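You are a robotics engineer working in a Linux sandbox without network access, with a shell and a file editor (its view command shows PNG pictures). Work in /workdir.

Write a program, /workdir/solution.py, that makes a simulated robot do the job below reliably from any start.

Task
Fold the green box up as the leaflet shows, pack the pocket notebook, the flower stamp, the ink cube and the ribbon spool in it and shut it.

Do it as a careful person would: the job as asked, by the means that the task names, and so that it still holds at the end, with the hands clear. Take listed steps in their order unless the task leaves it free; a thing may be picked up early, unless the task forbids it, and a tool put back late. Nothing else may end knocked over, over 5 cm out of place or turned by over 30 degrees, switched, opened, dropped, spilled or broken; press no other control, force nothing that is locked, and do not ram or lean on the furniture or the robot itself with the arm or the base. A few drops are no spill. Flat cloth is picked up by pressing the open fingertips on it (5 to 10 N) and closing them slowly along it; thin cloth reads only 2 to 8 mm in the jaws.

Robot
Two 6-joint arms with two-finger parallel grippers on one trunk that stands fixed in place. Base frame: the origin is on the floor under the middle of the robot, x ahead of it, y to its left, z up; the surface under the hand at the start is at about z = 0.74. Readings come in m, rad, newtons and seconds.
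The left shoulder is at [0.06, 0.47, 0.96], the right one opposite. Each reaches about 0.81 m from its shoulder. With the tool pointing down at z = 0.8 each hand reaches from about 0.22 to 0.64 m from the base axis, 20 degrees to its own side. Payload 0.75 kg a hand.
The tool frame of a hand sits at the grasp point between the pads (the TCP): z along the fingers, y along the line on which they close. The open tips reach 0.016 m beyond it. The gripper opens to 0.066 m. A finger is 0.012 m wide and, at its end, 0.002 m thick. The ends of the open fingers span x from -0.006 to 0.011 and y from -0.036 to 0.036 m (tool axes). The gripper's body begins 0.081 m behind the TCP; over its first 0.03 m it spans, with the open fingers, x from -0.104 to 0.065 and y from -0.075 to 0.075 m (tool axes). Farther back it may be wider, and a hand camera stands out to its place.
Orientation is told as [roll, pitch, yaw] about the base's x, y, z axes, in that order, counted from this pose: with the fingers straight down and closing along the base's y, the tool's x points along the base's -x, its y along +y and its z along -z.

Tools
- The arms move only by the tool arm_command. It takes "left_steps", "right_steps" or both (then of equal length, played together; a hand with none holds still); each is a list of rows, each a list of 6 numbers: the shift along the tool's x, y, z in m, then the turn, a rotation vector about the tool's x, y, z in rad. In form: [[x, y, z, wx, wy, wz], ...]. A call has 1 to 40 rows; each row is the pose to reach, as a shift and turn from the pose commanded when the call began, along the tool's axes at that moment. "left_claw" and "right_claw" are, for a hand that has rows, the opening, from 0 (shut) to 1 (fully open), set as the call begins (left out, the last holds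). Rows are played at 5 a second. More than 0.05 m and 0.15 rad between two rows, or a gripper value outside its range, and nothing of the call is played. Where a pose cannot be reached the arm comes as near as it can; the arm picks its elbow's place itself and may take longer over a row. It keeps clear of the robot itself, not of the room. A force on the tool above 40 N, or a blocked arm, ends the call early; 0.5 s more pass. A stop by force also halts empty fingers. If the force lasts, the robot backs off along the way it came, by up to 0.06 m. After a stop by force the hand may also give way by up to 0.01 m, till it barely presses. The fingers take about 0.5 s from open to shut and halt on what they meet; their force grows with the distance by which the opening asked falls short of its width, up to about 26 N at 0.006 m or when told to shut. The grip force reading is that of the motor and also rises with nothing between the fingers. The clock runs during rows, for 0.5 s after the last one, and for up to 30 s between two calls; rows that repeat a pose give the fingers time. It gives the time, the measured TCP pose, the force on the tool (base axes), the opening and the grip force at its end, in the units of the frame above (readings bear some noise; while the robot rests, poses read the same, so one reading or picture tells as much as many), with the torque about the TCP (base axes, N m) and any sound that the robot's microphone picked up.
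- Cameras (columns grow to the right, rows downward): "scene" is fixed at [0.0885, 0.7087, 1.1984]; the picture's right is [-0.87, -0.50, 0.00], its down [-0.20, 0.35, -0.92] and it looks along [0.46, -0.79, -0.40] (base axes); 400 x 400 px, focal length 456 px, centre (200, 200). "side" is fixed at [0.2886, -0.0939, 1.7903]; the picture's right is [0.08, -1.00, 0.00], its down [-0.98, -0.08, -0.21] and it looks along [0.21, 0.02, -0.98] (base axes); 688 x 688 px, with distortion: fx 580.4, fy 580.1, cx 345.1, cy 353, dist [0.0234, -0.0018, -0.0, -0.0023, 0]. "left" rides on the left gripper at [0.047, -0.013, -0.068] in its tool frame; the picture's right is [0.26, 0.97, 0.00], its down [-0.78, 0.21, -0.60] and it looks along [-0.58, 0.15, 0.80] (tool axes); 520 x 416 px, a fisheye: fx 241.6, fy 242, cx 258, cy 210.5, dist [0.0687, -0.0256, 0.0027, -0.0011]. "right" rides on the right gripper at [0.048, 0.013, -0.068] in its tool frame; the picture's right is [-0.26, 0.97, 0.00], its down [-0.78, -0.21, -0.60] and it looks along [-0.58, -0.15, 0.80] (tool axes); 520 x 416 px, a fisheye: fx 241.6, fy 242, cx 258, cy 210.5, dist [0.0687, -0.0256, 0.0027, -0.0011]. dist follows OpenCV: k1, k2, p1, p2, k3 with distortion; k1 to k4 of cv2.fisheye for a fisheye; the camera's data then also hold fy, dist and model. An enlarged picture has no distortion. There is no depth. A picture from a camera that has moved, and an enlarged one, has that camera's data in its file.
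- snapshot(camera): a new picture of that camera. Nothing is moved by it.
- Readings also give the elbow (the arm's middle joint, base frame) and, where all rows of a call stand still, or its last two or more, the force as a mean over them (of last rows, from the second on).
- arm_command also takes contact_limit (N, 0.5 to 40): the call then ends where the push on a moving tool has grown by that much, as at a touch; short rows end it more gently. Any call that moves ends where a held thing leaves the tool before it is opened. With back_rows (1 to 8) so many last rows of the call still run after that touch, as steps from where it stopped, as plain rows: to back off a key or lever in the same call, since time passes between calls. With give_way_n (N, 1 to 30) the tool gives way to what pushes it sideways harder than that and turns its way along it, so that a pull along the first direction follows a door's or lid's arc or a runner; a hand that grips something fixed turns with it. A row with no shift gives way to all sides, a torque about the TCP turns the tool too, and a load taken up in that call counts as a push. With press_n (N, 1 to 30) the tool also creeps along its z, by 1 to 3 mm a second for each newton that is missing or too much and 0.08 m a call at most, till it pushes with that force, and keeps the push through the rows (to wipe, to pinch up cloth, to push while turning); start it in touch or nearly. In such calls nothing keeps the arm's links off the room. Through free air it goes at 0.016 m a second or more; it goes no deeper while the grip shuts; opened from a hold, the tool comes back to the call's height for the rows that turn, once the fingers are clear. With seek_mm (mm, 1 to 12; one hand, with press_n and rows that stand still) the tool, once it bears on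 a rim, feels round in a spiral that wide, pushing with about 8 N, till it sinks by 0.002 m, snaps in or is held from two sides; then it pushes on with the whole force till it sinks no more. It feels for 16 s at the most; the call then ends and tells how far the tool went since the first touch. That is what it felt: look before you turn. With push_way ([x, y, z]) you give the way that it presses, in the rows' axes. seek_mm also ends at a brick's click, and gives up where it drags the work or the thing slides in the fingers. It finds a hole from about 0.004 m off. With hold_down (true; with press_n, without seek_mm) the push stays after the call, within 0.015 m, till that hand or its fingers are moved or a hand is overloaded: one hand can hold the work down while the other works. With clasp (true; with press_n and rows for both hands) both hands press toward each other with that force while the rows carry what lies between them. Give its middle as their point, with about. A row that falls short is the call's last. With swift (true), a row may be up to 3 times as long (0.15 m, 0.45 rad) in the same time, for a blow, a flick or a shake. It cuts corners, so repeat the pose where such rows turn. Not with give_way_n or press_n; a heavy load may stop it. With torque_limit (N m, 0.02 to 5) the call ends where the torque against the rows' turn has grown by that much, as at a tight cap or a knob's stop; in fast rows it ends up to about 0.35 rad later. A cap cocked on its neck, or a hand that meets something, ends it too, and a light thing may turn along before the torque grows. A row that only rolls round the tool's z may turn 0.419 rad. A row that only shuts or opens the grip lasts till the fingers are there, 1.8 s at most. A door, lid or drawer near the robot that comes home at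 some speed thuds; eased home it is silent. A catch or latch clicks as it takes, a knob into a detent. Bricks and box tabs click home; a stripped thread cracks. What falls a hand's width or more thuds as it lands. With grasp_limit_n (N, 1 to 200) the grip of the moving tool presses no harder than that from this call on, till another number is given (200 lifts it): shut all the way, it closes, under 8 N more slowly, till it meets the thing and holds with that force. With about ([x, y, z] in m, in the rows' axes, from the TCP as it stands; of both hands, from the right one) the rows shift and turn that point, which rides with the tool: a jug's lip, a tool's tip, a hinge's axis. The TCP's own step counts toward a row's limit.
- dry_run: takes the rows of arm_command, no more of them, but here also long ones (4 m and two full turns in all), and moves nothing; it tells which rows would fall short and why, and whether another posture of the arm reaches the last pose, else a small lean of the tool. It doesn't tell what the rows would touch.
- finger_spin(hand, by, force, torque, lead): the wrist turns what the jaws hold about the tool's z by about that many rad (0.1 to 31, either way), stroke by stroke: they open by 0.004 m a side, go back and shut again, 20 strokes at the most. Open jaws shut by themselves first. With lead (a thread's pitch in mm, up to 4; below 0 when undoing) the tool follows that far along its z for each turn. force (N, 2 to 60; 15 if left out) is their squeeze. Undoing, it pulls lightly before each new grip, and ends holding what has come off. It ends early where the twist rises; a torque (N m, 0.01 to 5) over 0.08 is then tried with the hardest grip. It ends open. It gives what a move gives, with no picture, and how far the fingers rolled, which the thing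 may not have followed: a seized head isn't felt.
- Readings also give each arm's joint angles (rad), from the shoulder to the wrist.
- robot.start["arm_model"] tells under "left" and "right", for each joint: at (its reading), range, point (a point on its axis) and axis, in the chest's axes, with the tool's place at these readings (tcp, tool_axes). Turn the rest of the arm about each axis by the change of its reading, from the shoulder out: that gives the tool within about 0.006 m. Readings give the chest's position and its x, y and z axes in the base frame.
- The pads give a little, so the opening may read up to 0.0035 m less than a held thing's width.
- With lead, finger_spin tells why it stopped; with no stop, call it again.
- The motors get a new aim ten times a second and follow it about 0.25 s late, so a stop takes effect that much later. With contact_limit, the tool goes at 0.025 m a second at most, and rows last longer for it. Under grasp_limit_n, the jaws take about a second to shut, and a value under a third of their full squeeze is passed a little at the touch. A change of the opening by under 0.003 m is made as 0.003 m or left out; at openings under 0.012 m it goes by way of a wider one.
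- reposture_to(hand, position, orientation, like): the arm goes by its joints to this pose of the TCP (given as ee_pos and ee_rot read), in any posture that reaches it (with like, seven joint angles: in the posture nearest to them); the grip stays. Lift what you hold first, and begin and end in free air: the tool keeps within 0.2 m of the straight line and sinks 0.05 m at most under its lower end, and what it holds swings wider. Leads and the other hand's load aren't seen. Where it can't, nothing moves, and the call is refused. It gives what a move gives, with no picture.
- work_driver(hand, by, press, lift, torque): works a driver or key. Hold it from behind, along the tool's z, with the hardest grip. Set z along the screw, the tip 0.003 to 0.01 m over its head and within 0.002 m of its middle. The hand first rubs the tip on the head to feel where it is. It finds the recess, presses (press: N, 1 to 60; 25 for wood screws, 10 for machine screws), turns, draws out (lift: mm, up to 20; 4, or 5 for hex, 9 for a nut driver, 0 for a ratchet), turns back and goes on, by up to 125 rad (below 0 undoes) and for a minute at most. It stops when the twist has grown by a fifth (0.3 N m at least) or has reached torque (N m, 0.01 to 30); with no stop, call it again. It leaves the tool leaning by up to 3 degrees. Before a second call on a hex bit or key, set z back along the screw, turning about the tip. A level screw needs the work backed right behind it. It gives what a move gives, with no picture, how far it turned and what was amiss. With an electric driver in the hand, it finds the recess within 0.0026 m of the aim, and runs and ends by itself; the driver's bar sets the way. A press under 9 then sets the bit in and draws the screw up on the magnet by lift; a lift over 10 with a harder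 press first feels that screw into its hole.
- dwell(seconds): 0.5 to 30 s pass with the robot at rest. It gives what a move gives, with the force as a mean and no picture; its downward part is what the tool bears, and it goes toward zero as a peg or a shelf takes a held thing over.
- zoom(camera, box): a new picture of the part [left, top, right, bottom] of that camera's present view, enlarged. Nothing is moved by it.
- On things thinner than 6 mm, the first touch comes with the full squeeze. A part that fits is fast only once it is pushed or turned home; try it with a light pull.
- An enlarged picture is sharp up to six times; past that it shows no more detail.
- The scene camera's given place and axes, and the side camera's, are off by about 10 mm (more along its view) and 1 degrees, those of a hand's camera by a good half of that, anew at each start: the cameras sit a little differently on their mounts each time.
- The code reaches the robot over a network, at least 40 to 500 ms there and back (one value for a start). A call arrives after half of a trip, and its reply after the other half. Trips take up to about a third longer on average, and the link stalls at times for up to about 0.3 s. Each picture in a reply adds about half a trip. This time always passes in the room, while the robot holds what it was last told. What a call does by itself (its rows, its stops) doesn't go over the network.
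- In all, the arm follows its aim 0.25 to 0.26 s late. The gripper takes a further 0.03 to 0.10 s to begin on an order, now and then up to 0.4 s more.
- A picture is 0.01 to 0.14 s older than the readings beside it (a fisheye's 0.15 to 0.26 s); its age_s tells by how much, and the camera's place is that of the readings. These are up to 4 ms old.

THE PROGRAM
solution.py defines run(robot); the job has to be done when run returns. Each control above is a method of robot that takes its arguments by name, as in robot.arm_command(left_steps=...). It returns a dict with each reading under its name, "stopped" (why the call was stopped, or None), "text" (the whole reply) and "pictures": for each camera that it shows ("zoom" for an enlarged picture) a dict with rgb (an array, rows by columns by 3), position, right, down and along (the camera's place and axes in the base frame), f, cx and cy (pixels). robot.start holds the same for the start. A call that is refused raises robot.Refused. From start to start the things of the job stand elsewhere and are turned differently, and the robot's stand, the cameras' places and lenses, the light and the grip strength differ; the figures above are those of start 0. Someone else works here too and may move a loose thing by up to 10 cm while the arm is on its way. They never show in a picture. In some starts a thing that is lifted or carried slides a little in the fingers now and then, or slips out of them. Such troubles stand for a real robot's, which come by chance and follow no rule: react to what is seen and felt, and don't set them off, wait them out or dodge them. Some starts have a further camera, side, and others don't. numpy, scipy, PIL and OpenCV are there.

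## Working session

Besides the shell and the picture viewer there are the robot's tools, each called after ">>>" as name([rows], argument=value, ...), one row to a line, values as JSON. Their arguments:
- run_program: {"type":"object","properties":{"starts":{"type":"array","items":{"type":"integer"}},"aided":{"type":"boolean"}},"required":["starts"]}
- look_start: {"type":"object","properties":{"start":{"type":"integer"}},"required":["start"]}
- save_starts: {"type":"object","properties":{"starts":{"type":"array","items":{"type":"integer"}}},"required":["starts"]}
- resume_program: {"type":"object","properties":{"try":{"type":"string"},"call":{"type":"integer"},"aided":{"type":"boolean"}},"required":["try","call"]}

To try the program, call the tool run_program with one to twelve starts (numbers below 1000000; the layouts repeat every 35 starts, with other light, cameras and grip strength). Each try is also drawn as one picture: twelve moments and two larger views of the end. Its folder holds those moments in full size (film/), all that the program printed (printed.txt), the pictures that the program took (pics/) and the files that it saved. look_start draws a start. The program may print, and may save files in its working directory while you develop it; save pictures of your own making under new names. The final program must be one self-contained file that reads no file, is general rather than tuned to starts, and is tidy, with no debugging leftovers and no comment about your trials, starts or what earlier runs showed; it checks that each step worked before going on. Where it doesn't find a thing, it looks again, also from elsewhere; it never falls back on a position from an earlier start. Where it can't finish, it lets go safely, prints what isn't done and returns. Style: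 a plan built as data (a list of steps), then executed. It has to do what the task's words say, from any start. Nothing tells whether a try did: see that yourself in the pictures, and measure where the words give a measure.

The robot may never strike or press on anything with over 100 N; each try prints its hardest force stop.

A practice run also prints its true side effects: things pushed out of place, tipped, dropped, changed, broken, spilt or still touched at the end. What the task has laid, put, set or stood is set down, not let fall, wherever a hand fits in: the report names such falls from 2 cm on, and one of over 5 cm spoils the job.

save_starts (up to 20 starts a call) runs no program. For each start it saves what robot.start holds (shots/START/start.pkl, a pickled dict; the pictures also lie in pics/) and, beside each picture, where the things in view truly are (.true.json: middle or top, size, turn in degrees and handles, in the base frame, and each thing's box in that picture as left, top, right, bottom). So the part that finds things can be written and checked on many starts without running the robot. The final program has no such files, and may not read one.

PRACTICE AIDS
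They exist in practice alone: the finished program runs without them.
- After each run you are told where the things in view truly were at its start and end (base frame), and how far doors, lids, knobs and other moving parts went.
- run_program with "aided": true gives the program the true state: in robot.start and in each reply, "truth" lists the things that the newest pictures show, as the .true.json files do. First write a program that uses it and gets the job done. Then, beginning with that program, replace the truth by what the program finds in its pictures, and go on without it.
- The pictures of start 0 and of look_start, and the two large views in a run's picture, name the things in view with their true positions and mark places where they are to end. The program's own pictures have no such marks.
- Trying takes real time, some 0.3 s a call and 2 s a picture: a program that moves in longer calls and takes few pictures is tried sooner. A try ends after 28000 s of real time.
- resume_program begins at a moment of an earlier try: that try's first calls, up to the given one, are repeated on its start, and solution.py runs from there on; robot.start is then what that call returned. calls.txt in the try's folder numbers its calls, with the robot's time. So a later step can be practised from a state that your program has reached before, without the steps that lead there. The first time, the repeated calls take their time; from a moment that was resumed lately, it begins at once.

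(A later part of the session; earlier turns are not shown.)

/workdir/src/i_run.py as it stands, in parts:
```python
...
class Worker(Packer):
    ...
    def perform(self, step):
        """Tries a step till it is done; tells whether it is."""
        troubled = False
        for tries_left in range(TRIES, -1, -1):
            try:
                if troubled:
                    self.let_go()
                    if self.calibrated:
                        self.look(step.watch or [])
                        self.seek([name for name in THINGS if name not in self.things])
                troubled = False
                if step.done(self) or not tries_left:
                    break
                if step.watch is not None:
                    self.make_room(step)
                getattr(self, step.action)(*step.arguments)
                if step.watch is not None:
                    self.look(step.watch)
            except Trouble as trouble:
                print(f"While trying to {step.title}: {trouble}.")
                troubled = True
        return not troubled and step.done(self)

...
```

>>> run_program(starts=[71,72,73,74,75,76,77,78,79,81,105,133])

```text
start 71: the program ran to its end; ended at 2606 s after 1298 calls; force stops 0; side effects: none; picture: runs/120_start71/film.png
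truly, at the start (base frame, m): green box middle [0.408, -0.031, 0.741], turned 31.0 degrees; pocket notebook middle [0.575, 0.264, 0.748], turned 57.0 degrees; green box inside top [0.407, -0.029, 0.743], turned 31.0 degrees; flower stamp middle [0.51, 0.414, 0.75], turned 90.0 degrees; ink cube middle [0.26, -0.429, 0.75], turned -89.0 degrees; ribbon spool middle [0.278, -0.313, 0.749], turned -107.0 degrees; green box back wall middle [0.354, 0.06, 0.741], turned to -0.0 degrees (shut 90.0, open 0.0); green box lid middle [0.303, 0.146, 0.741], turned to -0.0 degrees (shut 90.0, open 0.0); green box left side middle [0.313, -0.087, 0.741], turned to 0.0 degrees (shut 90.0, open 0.0); green box left front ear middle [0.368, -0.179, 0.741], turned to -0.0 degrees (shut 90.0, open 0.0); green box right lid wing middle [0.388, 0.199, 0.741], turned to 0.0 degrees (shut 90.0, open 0.0); green box right back ear middle [0.449, 0.115, 0.741], turned to 0.0 degrees (shut 90.0, open 0.0); green box left lid wing middle [0.216, 0.098, 0.741], turned to 0.0 degrees (shut 90.0, open 0.0); green box left back ear middle [0.26, 0.003, 0.741], turned to 0.0 degrees (shut 90.0, open 0.0); green box lid flap middle [0.255, 0.228, 0.741], turned to 0.0 degrees (shut 90.0, open 0.0); green box front wall middle [0.461, -0.121, 0.741], turned to -0.0 degrees (shut 90.0, open 0.0)
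truly, at the end (base frame, m): green box middle [0.403, -0.018, 0.741], turned -2.0 degrees; pocket notebook middle [0.403, 0.018, 0.751], turned 88.0 degrees; green box inside top [0.404, -0.016, 0.743], turned -2.0 degrees; flower stamp middle [0.353, -0.044, 0.753], turned -2.0 degrees; ink cube middle [0.457, -0.048, 0.753], turned 88.0 degrees
truly, parts that move: green box back wall turns from 90 (shut) to 0 (open) degrees: -0 at the start, -1.2 to 90.5 on the way, 87.4 at the end; green box lid turns from 90 (shut) to 0 (open) degrees: -0 at the start, -2 to 93.9 on the way, 93.1 at the end; green box left side turns from 90 (shut) to 0 (open) degrees: 0 at the start, 0 to 160.1 on the way, 89.6 at the end; green box left front ear turns from 90 (shut) to 0 (open) degrees: -0 at the start, -76.3 to 141.9 on the way, 89.6 at the end; green box right lid wing turns from 90 (shut) to 0 (open) degrees: 0 at the start, 0 to 155.6 on the way, 92.4 at the end; green box right back ear turns from 90 (shut) to 0 (open) degrees: 0 at the start, -74.8 to 155.9 on the way, 90.5 at the end; green box left lid wing turns from 90 (shut) to 0 (open) degrees: 0 at the start, 0 to 156.3 on the way, 92.9 at the end; green box left back ear turns from 90 (shut) to 0 (open) degrees: 0 at the start, -76.3 to 155 on the way, 90.5 at the end

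start 72: the program ran to its end; ended at 2501 s after 1145 calls; force stops 0; side effects: none; picture: runs/120_start72/film.png
truly, at the start (base frame, m): green box middle [0.414, -0.011, 0.741], turned -153.0 degrees; pocket notebook middle [0.523, 0.348, 0.748], turned -67.0 degrees; green box inside top [0.415, -0.013, 0.743], turned -153.0 degrees; flower stamp middle [0.306, 0.419, 0.75], turned 101.0 degrees; ink cube middle [0.567, -0.36, 0.75], turned -135.0 degrees; ribbon spool middle [0.344, -0.246, 0.749], turned 75.0 degrees; green box right back ear middle [0.364, -0.155, 0.741], turned to 0.0 degrees (shut 90.0, open 0.0); green box right lid wing middle [0.42, -0.242, 0.741], turned to 0.0 degrees (shut 90.0, open 0.0); green box back wall middle [0.462, -0.105, 0.741], turned to -0.0 degrees (shut 90.0, open 0.0); green box lid middle [0.507, -0.194, 0.741], turned to 0.0 degrees (shut 90.0, open 0.0); green box right side middle [0.316, -0.061, 0.741], turned to 0.0 degrees (shut 90.0, open 0.0); green box inner wall middle [0.342, 0.13, 0.741], turned to 0.0 degrees (shut 90.0, open 0.0); green box wall top middle [0.354, 0.106, 0.741], turned to -0.0 degrees (shut 90.0, open 0.0); green box front wall middle [0.366, 0.082, 0.741], turned to -0.0 degrees (shut 90.0, open 0.0); green box lid flap middle [0.551, -0.279, 0.741], turned to 0.0 degrees (shut 90.0, open 0.0); green box right front ear middle [0.267, 0.034, 0.741], turned to -0.0 degrees (shut 90.0, open 0.0)
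truly, at the end (base frame, m): green box middle [0.411, -0.044, 0.741], turned -179.0 degrees; pocket notebook middle [0.409, -0.08, 0.751], turned -91.0 degrees; green box inside top [0.411, -0.045, 0.743], turned -179.0 degrees; flower stamp middle [0.36, -0.019, 0.753], turned 0.0 degrees; ink cube middle [0.463, -0.018, 0.753], turned -180.0 degrees; ribbon spool middle [0.41, -0.014, 0.752], turned 34.0 degrees
truly, parts that move: green box right back ear turns from 90 (shut) to 0 (open) degrees: 0 at the start, -70.8 to 155.5 on the way, 89.6 at the end; green box right lid wing turns from 90 (shut) to 0 (open) degrees: 0 at the start, 0 to 156.8 on the way, 93 at the end; green box back wall turns from 90 (shut) to 0 (open) degrees: -0 at the start, -1.3 to 90.5 on the way, 87.5 at the end; green box lid turns from 90 (shut) to 0 (open) degrees: 0 at the start, -1.5 to 94.9 on the way, 94.4 at the end; green box right side turns from 90 (shut) to 0 (open) degrees: 0 at the start, 0 to 158.3 on the way, 89.7 at the end; green box inner wall turns from 90 (shut) to 0 (open) degrees: 0 at the start, 0 to 133 on the way, 98.9 at the end; green box wall top turns from 90 (shut) to 0 (open) degrees: -0 at the start, -0.1 to 87.9 on the way, 80.1 at the end; green box front wall turns from 90 (shut) to 0 (open) degrees: -0 at the start, -0.2 to 90.6 on the way, 89.5 at the end

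start 73: the program ran to its end; ended at 2770 s after 1174 calls; force stops 1, the hardest at 44 N; side effects: none; picture: runs/120_start73/film.png
truly, at the start (base frame, m): green box middle [0.462, -0.072, 0.741], turned 12.0 degrees; pocket notebook middle [0.426, 0.448, 0.748], turned 172.0 degrees; green box inside top [0.462, -0.07, 0.743], turned 12.0 degrees; flower stamp middle [0.415, 0.306, 0.75], turned 11.0 degrees; ink cube middle [0.36, -0.3, 0.75], turned -139.0 degrees; ribbon spool middle [0.518, -0.426, 0.749], turned -167.0 degrees; green box left lid wing middle [0.322, 0.112, 0.741], turned to 0.0 degrees (shut 90.0, open 0.0); green box left back ear middle [0.333, 0.009, 0.741], turned to 0.0 degrees (shut 90.0, open 0.0); green box lid middle [0.421, 0.13, 0.741], turned to 0.0 degrees (shut 90.0, open 0.0); green box back wall middle [0.441, 0.032, 0.741], turned to -0.0 degrees (shut 90.0, open 0.0); green box left front ear middle [0.376, -0.199, 0.741], turned to -0.0 degrees (shut 90.0, open 0.0); green box lid flap middle [0.402, 0.223, 0.741], turned to 0.0 degrees (shut 90.0, open 0.0); green box left side middle [0.354, -0.094, 0.741], turned to 0.0 degrees (shut 90.0, open 0.0); green box front wall middle [0.483, -0.175, 0.741], turned to -0.0 degrees (shut 90.0, open 0.0); green box wall top middle [0.488, -0.201, 0.741], turned to -0.0 degrees (shut 90.0, open 0.0); green box inner wall middle [0.494, -0.227, 0.741], turned to 0.0 degrees (shut 90.0, open 0.0)
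truly, at the end (base frame, m): green box middle [0.406, -0.024, 0.741], turned -2.0 degrees; pocket notebook middle [0.405, 0.015, 0.751], turned 87.0 degrees; green box inside top [0.407, -0.022, 0.743], turned -2.0 degrees; flower stamp middle [0.353, -0.047, 0.753], turned 177.0 degrees; ink cube middle [0.455, -0.052, 0.753], turned -94.0 degrees; ribbon spool middle [0.404, -0.054, 0.752], turned -165.0 degrees
truly, parts that move: green box left lid wing turns from 90 (shut) to 0 (open) degrees: 0 at the start, 0 to 159.9 on the way, 95 at the end; green box left back ear turns from 90 (shut) to 0 (open) degrees: 0 at the start, -73.3 to 155.4 on the way, 89.4 at the end; green box lid turns from 90 (shut) to 0 (open) degrees: 0 at the start, -0.4 to 95 on the way, 94.5 at the end; green box back wall turns from 90 (shut) to 0 (open) degrees: -0 at the start, -1.4 to 90.5 on the way, 87.5 at the end; green box left front ear turns from 90 (shut) to 0 (open) degrees: -0 at the start, -73.4 to 141.4 on the way, 89.6 at the end; green box lid flap turns from 90 (shut) to 0 (open) degrees: 0 at the start, -0.1 to 140.8 on the way, 85.2 at the end; green box left side turns from 90 (shut) to 0 (open) degrees: 0 at the start, 0 to 159.1 on the way, 89.8 at the end; green box front wall turns from 90 (shut) to 0 (open) degrees: -0 at the start, -0.2 to 90.5 on the way, 89.4 at the end

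start 74: the program ran to its end; ended at 2575 s after 1266 calls; force stops 0; side effects: none; picture: runs/120_start74/film.png
truly, at the start (base frame, m): green box middle [0.376, 0.078, 0.741], turned -25.0 degrees; pocket notebook middle [0.374, 0.525, 0.748], turned -80.0 degrees; green box inside top [0.377, 0.08, 0.743], turned -25.0 degrees; flower stamp middle [0.266, 0.381, 0.75], turned -55.0 degrees; ink cube middle [0.441, -0.264, 0.75], turned -150.0 degrees; ribbon spool middle [0.516, -0.4, 0.749], turned 168.0 degrees; green box inner wall middle [0.31, -0.066, 0.741], turned to 0.0 degrees (shut 90.0, open 0.0); green box wall top middle [0.321, -0.042, 0.741], turned to -0.0 degrees (shut 90.0, open 0.0); green box front wall middle [0.332, -0.017, 0.741], turned to -0.0 degrees (shut 90.0, open 0.0); green box right front ear middle [0.431, -0.065, 0.741], turned to -0.0 degrees (shut 90.0, open 0.0); green box left back ear middle [0.32, 0.219, 0.741], turned to 0.0 degrees (shut 90.0, open 0.0); green box back wall middle [0.42, 0.174, 0.741], turned to -0.0 degrees (shut 90.0, open 0.0); green box left lid wing middle [0.373, 0.309, 0.741], turned to 0.0 degrees (shut 90.0, open 0.0); green box left front ear middle [0.231, 0.027, 0.741], turned to -0.0 degrees (shut 90.0, open 0.0); green box lid middle [0.462, 0.265, 0.741], turned to 0.0 degrees (shut 90.0, open 0.0); green box left side middle [0.276, 0.124, 0.741], turned to 0.0 degrees (shut 90.0, open 0.0)
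truly, at the end (base frame, m): green box middle [0.411, -0.015, 0.741], turned -1.0 degrees; pocket notebook middle [0.411, 0.025, 0.751], turned 90.0 degrees; green box inside top [0.411, -0.013, 0.743], turned -1.0 degrees; flower stamp middle [0.358, -0.042, 0.753], turned 179.0 degrees; ink cube middle [0.458, -0.043, 0.753], turned -90.0 degrees; ribbon spool middle [0.409, -0.044, 0.752], turned 177.0 degrees
truly, parts that move: green box inner wall turns from 90 (shut) to 0 (open) degrees: 0 at the start, 0 to 130.6 on the way, 100.5 at the end; green box wall top turns from 90 (shut) to 0 (open) degrees: -0 at the start, -0.2 to 87 on the way, 78.5 at the end; green box front wall turns from 90 (shut) to 0 (open) degrees: -0 at the start, -0.2 to 90.7 on the way, 89.5 at the end; green box right front ear turns from 90 (shut) to 0 (open) degrees: -0 at the start, -76.1 to 144.7 on the way, 89.6 at the end; green box left back ear turns from 90 (shut) to 0 (open) degrees: 0 at the start, -71.4 to 155.2 on the way, 89.4 at the end; green box back wall turns from 90 (shut) to 0 (open) degrees: -0 at the start, -1.2 to 90.5 on the way, 87.4 at the end; green box left lid wing turns from 90 (shut) to 0 (open) degrees: 0 at the start, 0 to 160.9 on the way, 95.6 at the end; green box left front ear turns from 90 (shut) to 0 (open) degrees: -0 at the start, -71.5 to 144.1 on the way, 89.6 at the end

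start 75: the program ran to its end; ended at 2140 s after 1117 calls; force stops 0; side effects: none; picture: runs/120_start75/film.png
truly, at the start (base frame, m): green box middle [0.38, -0.008, 0.741], turned 0.0 degrees; pocket notebook middle [0.552, 0.345, 0.748], turned 19.0 degrees; green box inside top [0.38, -0.006, 0.743], turned 0.0 degrees; flower stamp middle [0.398, 0.36, 0.75], turned -117.0 degrees; ink cube middle [0.56, -0.299, 0.75], turned -78.0 degrees; ribbon spool middle [0.672, -0.304, 0.749], turned 83.0 degrees; green box lid middle [0.378, 0.197, 0.741], turned to 0.0 degrees (shut 90.0, open 0.0); green box left lid wing middle [0.278, 0.2, 0.741], turned to 0.0 degrees (shut 90.0, open 0.0); green box lid flap middle [0.378, 0.293, 0.741], turned to 0.0 degrees (shut 90.0, open 0.0); green box back wall middle [0.379, 0.097, 0.741], turned to -0.0 degrees (shut 90.0, open 0.0); green box right lid wing middle [0.478, 0.201, 0.741], turned to 0.0 degrees (shut 90.0, open 0.0); green box front wall middle [0.38, -0.113, 0.741], turned to -0.0 degrees (shut 90.0, open 0.0); green box wall top middle [0.38, -0.14, 0.741], turned to -0.0 degrees (shut 90.0, open 0.0); green box left front ear middle [0.27, -0.116, 0.741], turned to -0.0 degrees (shut 90.0, open 0.0); green box inner wall middle [0.381, -0.167, 0.741], turned to 0.0 degrees (shut 90.0, open 0.0); green box left back ear middle [0.269, 0.096, 0.741], turned to 0.0 degrees (shut 90.0, open 0.0)
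truly, at the end (base frame, m): green box middle [0.403, -0.014, 0.741], turned -1.0 degrees; pocket notebook middle [0.406, 0.023, 0.751], turned 90.0 degrees; flower stamp middle [0.349, -0.037, 0.753], turned 178.0 degrees; ribbon spool middle [0.403, -0.042, 0.752], turned 128.0 degrees
truly, parts that move: green box lid turns from 90 (shut) to 0 (open) degrees: 0 at the start, -0.4 to 94.5 on the way, 93.2 at the end; green box left lid wing turns from 90 (shut) to 0 (open) degrees: 0 at the start, 0 to 158.6 on the way, 94.1 at the end; green box lid flap turns from 90 (shut) to 0 (open) degrees: 0 at the start, -0.1 to 141.2 on the way, 86.5 at the end; green box back wall turns from 90 (shut) to 0 (open) degrees: -0 at the start, -1.3 to 90.5 on the way, 87.4 at the end; green box right lid wing turns from 90 (shut) to 0 (open) degrees: 0 at the start, 0 to 156.8 on the way, 93.1 at the end; green box front wall turns from 90 (shut) to 0 (open) degrees: -0 at the start, -0.2 to 90.6 on the way, 89.5 at the end; green box wall top turns from 90 (shut) to 0 (open) degrees: -0 at the start, -0.2 to 86.2 on the way, 77.9 at the end; green box left front ear turns from 90 (shut) to 0 (open) degrees: -0 at the start, -73.8 to 143.3 on the way, 89.6 at the end

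start 76: the program ran to its end; ended at 2185 s after 1157 calls; force stops 0; side effects: none; picture: runs/120_start76/film.png
truly, at the start (base frame, m): green box middle [0.373, 0.016, 0.741], turned 7.0 degrees; pocket notebook middle [0.545, 0.439, 0.748], turned -158.0 degrees; green box inside top [0.373, 0.018, 0.743], turned 7.0 degrees; flower stamp middle [0.572, 0.281, 0.75], turned 140.0 degrees; ink cube middle [0.414, -0.248, 0.75], turned 19.0 degrees; ribbon spool middle [0.275, -0.329, 0.749], turned -33.0 degrees; green box left front ear middle [0.277, -0.104, 0.741], turned to -0.0 degrees (shut 90.0, open 0.0); green box wall top middle [0.39, -0.115, 0.741], turned to -0.0 degrees (shut 90.0, open 0.0); green box inner wall middle [0.393, -0.141, 0.741], turned to 0.0 degrees (shut 90.0, open 0.0); green box front wall middle [0.386, -0.088, 0.741], turned to -0.0 degrees (shut 90.0, open 0.0); green box left side middle [0.264, 0.003, 0.741], turned to 0.0 degrees (shut 90.0, open 0.0); green box right front ear middle [0.496, -0.077, 0.741], turned to -0.0 degrees (shut 90.0, open 0.0); green box lid middle [0.348, 0.22, 0.741], turned to 0.0 degrees (shut 90.0, open 0.0); green box right side middle [0.483, 0.03, 0.741], turned to 0.0 degrees (shut 90.0, open 0.0); green box left lid wing middle [0.248, 0.211, 0.741], turned to 0.0 degrees (shut 90.0, open 0.0); green box back wall middle [0.36, 0.121, 0.741], turned to -0.0 degrees (shut 90.0, open 0.0)
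truly, at the end (base frame, m): green box middle [0.412, -0.017, 0.741], turned -2.0 degrees; pocket notebook middle [0.412, 0.021, 0.751], turned 87.0 degrees; green box inside top [0.412, -0.015, 0.743], turned -2.0 degrees; flower stamp middle [0.357, -0.042, 0.753], turned 178.0 degrees; ink cube middle [0.462, -0.044, 0.753], turned 88.0 degrees; ribbon spool middle [0.409, -0.046, 0.752], turned -87.0 degrees
truly, parts that move: green box left front ear turns from 90 (shut) to 0 (open) degrees: -0 at the start, -73 to 143.2 on the way, 89.6 at the end; green box wall top turns from 90 (shut) to 0 (open) degrees: -0 at the start, -0.3 to 88 on the way, 80.1 at the end; green box inner wall turns from 90 (shut) to 0 (open) degrees: 0 at the start, 0 to 131 on the way, 98.9 at the end; green box front wall turns from 90 (shut) to 0 (open) degrees: -0 at the start, -0.2 to 90.7 on the way, 89.5 at the end; green box left side turns from 90 (shut) to 0 (open) degrees: 0 at the start, 0 to 159 on the way, 89.6 at the end; green box right front ear turns from 90 (shut) to 0 (open) degrees: -0 at the start, -76.5 to 145.5 on the way, 89.6 at the end; green box lid turns from 90 (shut) to 0 (open) degrees: 0 at the start, -1.4 to 94.7 on the way, 94.2 at the end; green box right side turns from 90 (shut) to 0 (open) degrees: 0 at the start, 0 to 160.1 on the way, 90.7 at the end

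start 77: the program ran to its end; ended at 2397 s after 1165 calls; force stops 0; side effects: none; picture: runs/120_start77/film.png
truly, at the start (base frame, m): green box middle [0.462, -0.037, 0.741], turned -4.0 degrees; pocket notebook middle [0.285, 0.377, 0.748], turned -162.0 degrees; green box inside top [0.462, -0.035, 0.743], turned -4.0 degrees; flower stamp middle [0.296, 0.283, 0.75], turned -102.0 degrees; ink cube middle [0.396, -0.499, 0.75], turned -6.0 degrees; ribbon spool middle [0.438, -0.427, 0.749], turned -84.0 degrees; green box left back ear middle [0.359, 0.075, 0.741], turned to 0.0 degrees (shut 90.0, open 0.0); green box left front ear middle [0.345, -0.137, 0.741], turned to -0.0 degrees (shut 90.0, open 0.0); green box left side middle [0.352, -0.03, 0.741], turned to 0.0 degrees (shut 90.0, open 0.0); green box inner wall middle [0.452, -0.195, 0.741], turned to 0.0 degrees (shut 90.0, open 0.0); green box left lid wing middle [0.375, 0.178, 0.741], turned to 0.0 degrees (shut 90.0, open 0.0); green box wall top middle [0.453, -0.169, 0.741], turned to -0.0 degrees (shut 90.0, open 0.0); green box front wall middle [0.455, -0.142, 0.741], turned to -0.0 degrees (shut 90.0, open 0.0); green box back wall middle [0.468, 0.068, 0.741], turned to -0.0 degrees (shut 90.0, open 0.0); green box lid middle [0.475, 0.168, 0.741], turned to 0.0 degrees (shut 90.0, open 0.0); green box right front ear middle [0.565, -0.151, 0.741], turned to -0.0 degrees (shut 90.0, open 0.0)
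truly, at the end (base frame, m): green box middle [0.404, -0.019, 0.741], turned -2.0 degrees; pocket notebook middle [0.405, 0.017, 0.751], turned 88.0 degrees; green box inside top [0.404, -0.017, 0.743], turned -2.0 degrees; ink cube middle [0.453, -0.049, 0.753], turned 87.0 degrees; ribbon spool middle [0.402, -0.045, 0.752], turned -22.0 degrees
truly, parts that move: green box left back ear turns from 90 (shut) to 0 (open) degrees: 0 at the start, -73.5 to 157.9 on the way, 89.5 at the end; green box left front ear turns from 90 (shut) to 0 (open) degrees: -0 at the start, -73.6 to 144 on the way, 89.6 at the end; green box left side turns from 90 (shut) to 0 (open) degrees: 0 at the start, 0 to 159.2 on the way, 89.7 at the end; green box inner wall turns from 90 (shut) to 0 (open) degrees: 0 at the start, 0 to 133.6 on the way, 100.2 at the end; green box left lid wing turns from 90 (shut) to 0 (open) degrees: 0 at the start, 0 to 156.9 on the way, 93.4 at the end; green box wall top turns from 90 (shut) to 0 (open) degrees: -0 at the start, -0.2 to 87.5 on the way, 78.8 at the end; green box front wall turns from 90 (shut) to 0 (open) degrees: -0 at the start, -0.2 to 90.7 on the way, 89.5 at the end; green box back wall turns from 90 (shut) to 0 (open) degrees: -0 at the start, -1.4 to 90.5 on the way, 87.5 at the end

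start 78: the program ran to its end; ended at 2439 s after 1218 calls; force stops 0; side effects: none; picture: runs/120_start78/film.png
truly, at the start (base frame, m): green box middle [0.386, -0.045, 0.741], turned 20.0 degrees; pocket notebook middle [0.438, 0.3, 0.748], turned -119.0 degrees; green box inside top [0.386, -0.043, 0.743], turned 20.0 degrees; flower stamp middle [0.521, 0.425, 0.75], turned -165.0 degrees; ink cube middle [0.503, -0.246, 0.75], turned 58.0 degrees; ribbon spool middle [0.41, -0.453, 0.749], turned 160.0 degrees; green box back wall middle [0.35, 0.054, 0.741], turned to -0.0 degrees (shut 90.0, open 0.0); green box lid middle [0.315, 0.148, 0.741], turned to 0.0 degrees (shut 90.0, open 0.0); green box right lid wing middle [0.407, 0.185, 0.741], turned to 0.0 degrees (shut 90.0, open 0.0); green box right back ear middle [0.453, 0.092, 0.741], turned to 0.0 degrees (shut 90.0, open 0.0); green box left lid wing middle [0.22, 0.116, 0.741], turned to 0.0 degrees (shut 90.0, open 0.0); green box left back ear middle [0.247, 0.015, 0.741], turned to 0.0 degrees (shut 90.0, open 0.0); green box left front ear middle [0.321, -0.184, 0.741], turned to -0.0 degrees (shut 90.0, open 0.0); green box lid flap middle [0.281, 0.237, 0.741], turned to 0.0 degrees (shut 90.0, open 0.0); green box left side middle [0.283, -0.083, 0.741], turned to 0.0 degrees (shut 90.0, open 0.0); green box front wall middle [0.423, -0.143, 0.741], turned to -0.0 degrees (shut 90.0, open 0.0)
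truly, at the end (base frame, m): green box middle [0.414, -0.015, 0.741], turned -1.0 degrees; pocket notebook middle [0.413, 0.022, 0.751], turned 89.0 degrees; green box inside top [0.414, -0.014, 0.743], turned -1.0 degrees; flower stamp middle [0.363, -0.041, 0.753], turned 89.0 degrees; ink cube middle [0.466, -0.042, 0.753], turned 90.0 degrees; ribbon spool middle [0.413, -0.044, 0.752], turned 169.0 degrees
truly, parts that move: green box back wall turns from 90 (shut) to 0 (open) degrees: -0 at the start, -1.4 to 90.5 on the way, 87.5 at the end; green box lid turns from 90 (shut) to 0 (open) degrees: 0 at the start, -0.4 to 95 on the way, 94.5 at the end; green box right lid wing turns from 90 (shut) to 0 (open) degrees: 0 at the start, 0 to 160.6 on the way, 95.6 at the end; green box right back ear turns from 90 (shut) to 0 (open) degrees: 0 at the start, -76.5 to 154.2 on the way, 89.4 at the end; green box left lid wing turns from 90 (shut) to 0 (open) degrees: 0 at the start, 0 to 158 on the way, 94 at the end; green box left back ear turns from 90 (shut) to 0 (open) degrees: 0 at the start, -72 to 157.8 on the way, 89.4 at the end; green box left front ear turns from 90 (shut) to 0 (open) degrees: -0 at the start, -72 to 142.3 on the way, 89.6 at the end; green box lid flap turns from 90 (shut) to 0 (open) degrees: 0 at the start, -0.2 to 139.8 on the way, 85.2 at the end

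start 79: the program ran to its end; ended at 2841 s after 1226 calls; force stops 0; side effects: none; picture: runs/120_start79/film.png
truly, at the start (base frame, m): green box middle [0.423, -0.082, 0.741], turned 28.0 degrees; pocket notebook middle [0.442, 0.391, 0.748], turned 133.0 degrees; green box inside top [0.423, -0.08, 0.743], turned 28.0 degrees; flower stamp middle [0.479, 0.257, 0.75], turned 83.0 degrees; ink cube middle [0.405, -0.335, 0.75], turned 59.0 degrees; ribbon spool middle [0.318, -0.37, 0.749], turned 48.0 degrees; green box lid middle [0.325, 0.099, 0.741], turned to -0.0 degrees (shut 90.0, open 0.0); green box back wall middle [0.373, 0.011, 0.741], turned to -0.0 degrees (shut 90.0, open 0.0); green box right lid wing middle [0.412, 0.149, 0.741], turned to 0.0 degrees (shut 90.0, open 0.0); green box left front ear middle [0.378, -0.229, 0.741], turned to -0.0 degrees (shut 90.0, open 0.0); green box left lid wing middle [0.236, 0.054, 0.741], turned to 0.0 degrees (shut 90.0, open 0.0); green box lid flap middle [0.28, 0.183, 0.741], turned to 0.0 degrees (shut 90.0, open 0.0); green box right back ear middle [0.47, 0.063, 0.741], turned to 0.0 degrees (shut 90.0, open 0.0); green box front wall middle [0.474, -0.174, 0.741], turned to -0.0 degrees (shut 90.0, open 0.0); green box wall top middle [0.486, -0.198, 0.741], turned to -0.0 degrees (shut 90.0, open 0.0); green box left back ear middle [0.277, -0.042, 0.741], turned to 0.0 degrees (shut 90.0, open 0.0)
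truly, at the end (base frame, m): green box middle [0.406, -0.015, 0.741], turned -1.0 degrees; pocket notebook middle [0.406, 0.028, 0.751], turned 89.0 degrees; green box inside top [0.406, -0.013, 0.743], turned -1.0 degrees; flower stamp middle [0.353, -0.038, 0.753], turned 0.0 degrees; ink cube middle [0.456, -0.043, 0.753], turned 89.0 degrees; ribbon spool middle [0.406, -0.045, 0.752], turned 19.0 degrees
truly, parts that move: green box lid turns from 90 (shut) to 0 (open) degrees: -0 at the start, -1.6 to 94.9 on the way, 94.5 at the end; green box back wall turns from 90 (shut) to 0 (open) degrees: -0 at the start, -1.4 to 90.5 on the way, 87.5 at the end; green box right lid wing turns from 90 (shut) to 0 (open) degrees: 0 at the start, 0 to 160.1 on the way, 95 at the end; green box left front ear turns from 90 (shut) to 0 (open) degrees: -0 at the start, -73.6 to 142.2 on the way, 89.6 at the end; green box left lid wing turns from 90 (shut) to 0 (open) degrees: 0 at the start, 0 to 156.8 on the way, 93.3 at the end; green box lid flap turns from 90 (shut) to 0 (open) degrees: 0 at the start, -0.1 to 139.7 on the way, 85.2 at the end; green box right back ear turns from 90 (shut) to 0 (open) degrees: 0 at the start, -75.8 to 159.2 on the way, 90.3 at the end; green box front wall turns from 90 (shut) to 0 (open) degrees: -0 at the start, -0.2 to 90.6 on the way, 89.5 at the end

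start 81: the program ran to its end; ended at 3102 s after 1325 calls; force stops 0; side effects: none; picture: runs/120_start81/film.png
truly, at the start (base frame, m): green box middle [0.361, -0.136, 0.741], turned 2.0 degrees; pocket notebook middle [0.471, 0.218, 0.748], turned 30.0 degrees; green box inside top [0.361, -0.134, 0.743], turned 2.0 degrees; flower stamp middle [0.387, 0.245, 0.75], turned -81.0 degrees; ink cube middle [0.453, -0.46, 0.75], turned 59.0 degrees; ribbon spool middle [0.544, -0.391, 0.749], turned 82.0 degrees; green box lid middle [0.353, 0.069, 0.741], turned to 0.0 degrees (shut 90.0, open 0.0); green box left lid wing middle [0.252, 0.068, 0.741], turned to 0.0 degrees (shut 90.0, open 0.0); green box back wall middle [0.357, -0.031, 0.741], turned to -0.0 degrees (shut 90.0, open 0.0); green box lid flap middle [0.349, 0.164, 0.741], turned to 0.0 degrees (shut 90.0, open 0.0); green box right lid wing middle [0.452, 0.076, 0.741], turned to 0.0 degrees (shut 90.0, open 0.0); green box left back ear middle [0.247, -0.036, 0.741], turned to 0.0 degrees (shut 90.0, open 0.0); green box wall top middle [0.367, -0.268, 0.741], turned to -0.0 degrees (shut 90.0, open 0.0); green box inner wall middle [0.368, -0.295, 0.741], turned to 0.0 degrees (shut 90.0, open 0.0); green box front wall middle [0.366, -0.241, 0.741], turned to -0.0 degrees (shut 90.0, open 0.0); green box right back ear middle [0.467, -0.027, 0.741], turned to 0.0 degrees (shut 90.0, open 0.0)
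truly, at the end (base frame, m): green box middle [0.403, -0.017, 0.741], turned 0.0 degrees; pocket notebook middle [0.403, 0.021, 0.751], turned -91.0 degrees; green box inside top [0.403, -0.015, 0.743], turned 0.0 degrees; flower stamp middle [0.352, -0.04, 0.753], turned 179.0 degrees; ink cube middle [0.451, -0.043, 0.753], turned 90.0 degrees; ribbon spool middle [0.404, -0.045, 0.752], turned 94.0 degrees
truly, parts that move: green box lid turns from 90 (shut) to 0 (open) degrees: 0 at the start, -0.4 to 95 on the way, 94.5 at the end; green box left lid wing turns from 90 (shut) to 0 (open) degrees: 0 at the start, 0 to 160.8 on the way, 95.7 at the end; green box back wall turns from 90 (shut) to 0 (open) degrees: -0 at the start, -1.3 to 90.5 on the way, 87.5 at the end; green box lid flap turns from 90 (shut) to 0 (open) degrees: 0 at the start, 0 to 141 on the way, 85.2 at the end; green box right lid wing turns from 90 (shut) to 0 (open) degrees: 0 at the start, 0 to 159.4 on the way, 95 at the end; green box left back ear turns from 90 (shut) to 0 (open) degrees: 0 at the start, -74.4 to 155.4 on the way, 89.4 at the end; green box wall top turns from 90 (shut) to 0 (open) degrees: -0 at the start, -0.1 to 97.3 on the way, 86.5 at the end; green box inner wall turns from 90 (shut) to 0 (open) degrees: 0 at the start, 0 to 109.4 on the way, 92.6 at the end

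start 105: the program ran to its end; ended at 2560 s after 1237 calls; force stops 0; side effects: none; picture: runs/120_start105/film.png
truly, at the start (base frame, m): green box middle [0.487, -0.109, 0.741], turned -1.0 degrees; pocket notebook middle [0.627, 0.298, 0.748], turned -35.0 degrees; green box inside top [0.487, -0.107, 0.743], turned -1.0 degrees; flower stamp middle [0.43, 0.277, 0.75], turned 10.0 degrees; ink cube middle [0.37, -0.438, 0.75], turned -88.0 degrees; ribbon spool middle [0.558, -0.429, 0.749], turned -169.0 degrees; green box left lid wing middle [0.39, 0.101, 0.741], turned to 0.0 degrees (shut 90.0, open 0.0); green box left back ear middle [0.379, -0.003, 0.741], turned to 0.0 degrees (shut 90.0, open 0.0); green box lid middle [0.49, 0.096, 0.741], turned to 0.0 degrees (shut 90.0, open 0.0); green box left front ear middle [0.376, -0.215, 0.741], turned to -0.0 degrees (shut 90.0, open 0.0); green box back wall middle [0.489, -0.004, 0.741], turned to -0.0 degrees (shut 90.0, open 0.0); green box left side middle [0.377, -0.108, 0.741], turned to 0.0 degrees (shut 90.0, open 0.0); green box lid flap middle [0.491, 0.192, 0.741], turned to 0.0 degrees (shut 90.0, open 0.0); green box front wall middle [0.486, -0.214, 0.741], turned to -0.0 degrees (shut 90.0, open 0.0); green box wall top middle [0.486, -0.241, 0.741], turned to -0.0 degrees (shut 90.0, open 0.0); green box inner wall middle [0.485, -0.268, 0.741], turned to 0.0 degrees (shut 90.0, open 0.0)
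truly, at the end (base frame, m): green box middle [0.41, -0.051, 0.741], turned -12.0 degrees; pocket notebook middle [0.417, -0.013, 0.751], turned -103.0 degrees; flower stamp middle [0.352, -0.064, 0.753], turned 79.0 degrees; ink cube middle [0.453, -0.087, 0.753], turned -13.0 degrees; ribbon spool middle [0.404, -0.08, 0.752], turned -166.0 degrees
truly, parts that move: green box left lid wing turns from 90 (shut) to 0 (open) degrees: 0 at the start, 0 to 158.4 on the way, 94.2 at the end; green box left back ear turns from 90 (shut) to 0 (open) degrees: 0 at the start, -70.4 to 152.2 on the way, 89.4 at the end; green box lid turns from 90 (shut) to 0 (open) degrees: 0 at the start, -1 to 95 on the way, 94.3 at the end; green box left front ear turns from 90 (shut) to 0 (open) degrees: -0 at the start, -70.4 to 147.1 on the way, 89.6 at the end; green box back wall turns from 90 (shut) to 0 (open) degrees: -0 at the start, -1.4 to 90.5 on the way, 87.5 at the end; green box left side turns from 90 (shut) to 0 (open) degrees: 0 at the start, 0 to 158.2 on the way, 89.7 at the end; green box lid flap turns from 90 (shut) to 0 (open) degrees: 0 at the start, -0.1 to 140.5 on the way, 85.4 at the end; green box front wall turns from 90 (shut) to 0 (open) degrees: -0 at the start, -0.2 to 90.6 on the way, 89.5 at the end

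start 133: the program ran to its end; ended at 2368 s after 1158 calls; force stops 0; side effects: none; picture: runs/120_start133/film.png
truly, at the start (base frame, m): green box middle [0.443, -0.07, 0.741], turned -9.0 degrees; pocket notebook middle [0.247, 0.379, 0.748], turned -100.0 degrees; green box inside top [0.443, -0.069, 0.743], turned -9.0 degrees; flower stamp middle [0.226, 0.24, 0.75], turned -166.0 degrees; ink cube middle [0.23, -0.429, 0.75], turned 38.0 degrees; ribbon spool middle [0.316, -0.374, 0.749], turned 111.0 degrees; green box left back ear middle [0.351, 0.051, 0.741], turned to 0.0 degrees (shut 90.0, open 0.0); green box left lid wing middle [0.378, 0.151, 0.741], turned to 0.0 degrees (shut 90.0, open 0.0); green box back wall middle [0.46, 0.033, 0.741], turned to -0.0 degrees (shut 90.0, open 0.0); green box lid middle [0.476, 0.132, 0.741], turned to 0.0 degrees (shut 90.0, open 0.0); green box left side middle [0.334, -0.053, 0.741], turned to 0.0 degrees (shut 90.0, open 0.0); green box inner wall middle [0.417, -0.227, 0.741], turned to 0.0 degrees (shut 90.0, open 0.0); green box wall top middle [0.422, -0.201, 0.741], turned to -0.0 degrees (shut 90.0, open 0.0); green box front wall middle [0.426, -0.174, 0.741], turned to -0.0 degrees (shut 90.0, open 0.0); green box left front ear middle [0.317, -0.159, 0.741], turned to -0.0 degrees (shut 90.0, open 0.0); green box lid flap middle [0.492, 0.226, 0.741], turned to 0.0 degrees (shut 90.0, open 0.0)
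truly, at the end (base frame, m): green box middle [0.408, 0.047, 0.741], turned -12.0 degrees; pocket notebook middle [0.414, 0.085, 0.751], turned 78.0 degrees; green box inside top [0.409, 0.049, 0.743], turned -12.0 degrees; flower stamp middle [0.449, 0.013, 0.753], turned -11.0 degrees; ink cube middle [0.356, 0.033, 0.753], turned 168.0 degrees; ribbon spool middle [0.404, 0.02, 0.752], turned 64.0 degrees
truly, parts that move: green box left back ear turns from 90 (shut) to 0 (open) degrees: 0 at the start, -73.3 to 155.9 on the way, 89.4 at the end; green box left lid wing turns from 90 (shut) to 0 (open) degrees: 0 at the start, 0 to 157.8 on the way, 93.8 at the end; green box back wall turns from 90 (shut) to 0 (open) degrees: -0 at the start, -1.3 to 90.5 on the way, 87.5 at the end; green box lid turns from 90 (shut) to 0 (open) degrees: 0 at the start, -1.8 to 95 on the way, 94.6 at the end; green box left side turns from 90 (shut) to 0 (open) degrees: 0 at the start, 0 to 159.1 on the way, 89.8 at the end; green box inner wall turns from 90 (shut) to 0 (open) degrees: 0 at the start, 0 to 134.2 on the way, 100.2 at the end; green box wall top turns from 90 (shut) to 0 (open) degrees: -0 at the start, -0.2 to 87.7 on the way, 78.7 at the end; green box front wall turns from 90 (shut) to 0 (open) degrees: -0 at the start, -0.2 to 90.7 on the way, 89.5 at the end
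```

```bash
cd /workdir; for d in runs/120_start*; do echo "${d##*start}: $(grep -E 'While|GAVE|ALL DONE|sprung|Traceback|Error' $d/log.txt | sed 's/While trying to //' | tr '\n' '|' | cut -c1-420)"; done
```

```text
105: lift the left lid wing: the left lid wing hangs over the table's edge.|ALL DONE|
133: pack the pocket notebook: the arm stopped in row 4 (left hand): the held thing left the tool.|ALL DONE|
71: lift the right lid wing: the card clung to a fingertip.|ALL DONE|
72: ALL DONE|
73: lift the front wall: the arm stopped in row 4 (right hand): the force on the tool passed its limit at 44 N.|ALL DONE|
74: lift the right lid wing: the card clung to a fingertip.|ALL DONE|
75: shut the lid: the box does not look as it should.|ALL DONE|
76: lift the right lid wing: the card clung to a fingertip.|ALL DONE|
77: lift the right lid wing: the card clung to a fingertip.|ALL DONE|
78: pack the pocket notebook: the arm stopped in row 8 (left hand): the held thing left the tool.|ALL DONE|
79: ALL DONE|
81: slide the blank to the middle: the jaws missed the flower stamp.|ALL DONE|
```

```bash
cd /workdir; for s in 81 72 79; do echo == $s; sed -n '/^#10 /,/^#13 /p' runs/120_start$s/log.txt | cut -c1-150; done; echo; sed -n '/^#26/,$p' runs/120_start75/log.txt | cut -c1-170; sed -n '/^#17/,/^#18/p' runs/120_start105/log.txt | cut -c1-170;  sed -n '/^#10/,/^#11/p' runs/120_start73/log.txt | cut -c1-170
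```

```text
== 81
#10 lift the front wall [512 p118 1157s real 918 cpu 125]
  way 512 r 1.00 al=0,le=0,fl=0
  look 533 (404,-73,1.0)  iw=17
  look 543 (404,-72,1.0)  fw=3 wt=1 iw=13
#11 raise the front wall [543 p128 1221s real 977 cpu 132]
  way 543 r 1.00 le=0,fl=0
  way 545 l 0.96 sp=(0, 62),le=10,sp=0,be=30
  look 580 (404,-72,1.0)  fw=51 wt=8 iw=57
#12 lock the inner wall [580 p135 1302s real 1029 cpu 139]
  slide (385,-80,0.0)
  way 580 r 1.00 wa=left side,al=0,le=0,fl=0
  look 601 (384,-81,-0.6)  
  way 601 r 0.81 le=-15,fl=0
  way 603 l 0.86 sp=(36, 62),le=20,sp=90,be=30
  way 638 l 1.00 bo=53,le=65,sw=5,fl=1
  look 666 (387,-79,1.2)  fw=55 wt=42 iw=74
  way 666 r 0.47 le=-15,fl=0
  way 668 l 0.80 sp=(36, 62),le=20,sp=90,be=30
  way 697 l 1.00 bo=53,le=65,sw=5,fl=1
  TEXT 705 heard: click, click
  look 722 (389,-81,1.9)  fw=89 wt=98 iw=70
#13 fold the back wall up [722 p156 1651s real 1280 cpu 165]
== 72
#10 lift the front wall [456 p106 981s real 921 cpu 137]
  way 456 l 1.00 al=0,le=0,fl=0
  look 479 (411,69,179.8)  iw=16
  look 489 (410,69,179.8)  fw=1 wt=2 iw=14
#11 raise the front wall [489 p116 1044s real 976 cpu 144]
  way 489 l 1.00 le=0,fl=1
  way 491 r 0.96 sp=(0, 62),le=10,sp=0,be=-30
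  look 522 (410,68,179.7)  fw=47 wt=11 iw=59
#12 lock the inner wall [522 p123 1111s real 1022 cpu 151]
  way 522 l 0.88 le=15,fl=1
  way 524 r 0.67 sp=(-36, 62),le=40,sp=45,be=-30
  TEXT 545 stopped in row 2 (left hand): the held thing left the tool
  way 555 r 1.00 bo=53,le=65,sw=5,fl=0
  TEXT 566 heard: click, click
  look 581 (413,68,178.9)  fw=91 wt=92 iw=94
#13 fold the back wall up [581 p130 1238s real 1108 cpu 159]
== 79
#10 lift the front wall [550 p133 1212s real 994 cpu 140]
  way 550 r 1.00 al=0,le=0,fl=0
  look 571 (420,-77,0.1)  iw=19
  look 581 (419,-76,0.1)  fw=1 wt=1 iw=18
#11 raise the front wall [581 p143 1274s real 1138 cpu 172]
  way 581 r 0.75 le=-25,fl=0
  way 583 l 0.93 sp=(0, 62),le=10,sp=315,be=0
  look 617 (421,-77,0.1)  fw=47 wt=12 iw=62
#12 lock the inner wall [617 p150 1376s real 1209 cpu 180]
  way 617 r 0.88 le=-15,fl=0
  way 619 l 0.77 sp=(36, 62),le=40,sp=315,be=30
  TEXT 643 stopped in row 3 (right hand): the held thing left the tool
  way 651 l 0.84 bo=53,le=65,sw=5,fl=1
  TEXT 660 heard: click, click
  look 676 (423,-77,1.0)  fw=89 wt=113 iw=70
#13 fold the back wall up [676 p157 1514s real 1283 cpu 187]

#26 shut the lid [1018 p243 1920s real 1640 cpu 235]
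  look 1026 (409,-20,-0.7)  bw=31 lid=8
While trying to shut the lid: the box does not look as it should.
  look 1042 (409,-20,-0.7)  bw=30 lid=8
  look 1052 (409,-20,-0.7)  bw=30 lid=8
  way 1052 l 1.00 al=0,le=40,sw=0,sp=0
  way 1052 r 1.00 le=55,sw=0,sp=0
  look 1080 (411,-19,-1.1)  
  way 1080 r 1.00 le=50,sw=0,sp=0
  look 1111 (407,-15,-0.9)  bw=88 lid=98
ALL DONE
end [1117 p267 2140s real 2066 cpu 318]
#17 lift the left lid wing [716 p166 1486s real 1432 cpu 243]
  slide (435,-80,0.0)
  way 716 r 1.00 wa=left side,al=0,le=0,fl=0
  look 738 (434,-79,0.8)  
  slide (435,-80,0.0)
  way 738 r 1.00 wa=left side,al=0,le=0,fl=0
  look 761 (434,-78,0.6)  
  slide (435,-80,0.0)
  way 761 r 1.00 wa=left side,al=0,le=0,fl=0
  look 784 (433,-80,0.8)  
  way 784 l 0.98 al=15,le=0,fl=0
While trying to lift the left lid wing: the left lid wing hangs over the table's edge.
  look 800 (435,-81,0.8)  llw=1
  slide (435,-80,0.0)
  way 802 r 1.00 wa=left side,al=0,le=0,fl=0
  look 825 (435,-79,0.6)  
  way 825 l 0.98 al=15,le=0,fl=0
  look 848 (437,-79,-1.6)  llw=18
  look 865 (438,-82,-1.5)  llw=65
#18 fold the left lid wing [865 p210 1760s real 1668 cpu 281]
#10 lift the front wall [434 p99 974s real 800 cpu 106]
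  way 434 r 1.00 al=0,le=0,fl=0
  TEXT 447 stopped in row 4 (right hand): the force on the tool passed its limit at 44 N (the readings are from after the stop)
While trying to lift the front wall: the arm stopped in row 4 (right hand): the force on the tool passed its limit at 44 N.
  look 461 (411,-81,0.2)  fw=-0 wt=-0 iw=1
  way 463 r 1.00 al=0,le=0,fl=0
  look 485 (416,-77,-0.6)  iw=20
  look 495 (417,-76,-0.7)  fw=1 wt=4 iw=13
#11 raise the front wall [495 p118 1092s real 971 cpu 140]
```

```bash
cd /workdir && ls && cat dev/build.sh && wc -l src/* && cat solution.py | head -20 && diff -rq src old/src10
```

```text
dev
old
pics
runs
shots
solution.py
src
start0
#!/bin/bash
cat /workdir/src/[a-z]_*.py > ${1:-/workdir/solution.py}
   367 src/a_core.py
   100 src/b_box.py
   482 src/c_see.py
   165 src/d_plan.py
   234 src/e_watch.py
   373 src/f_fold.py
   205 src/g_lid.py
   277 src/h_pack.py
   221 src/i_run.py
  2424 total
import sys; sys.path.insert(0,'/workdir/dev')
from h import *
run=trial(whole(0),None,True)
```

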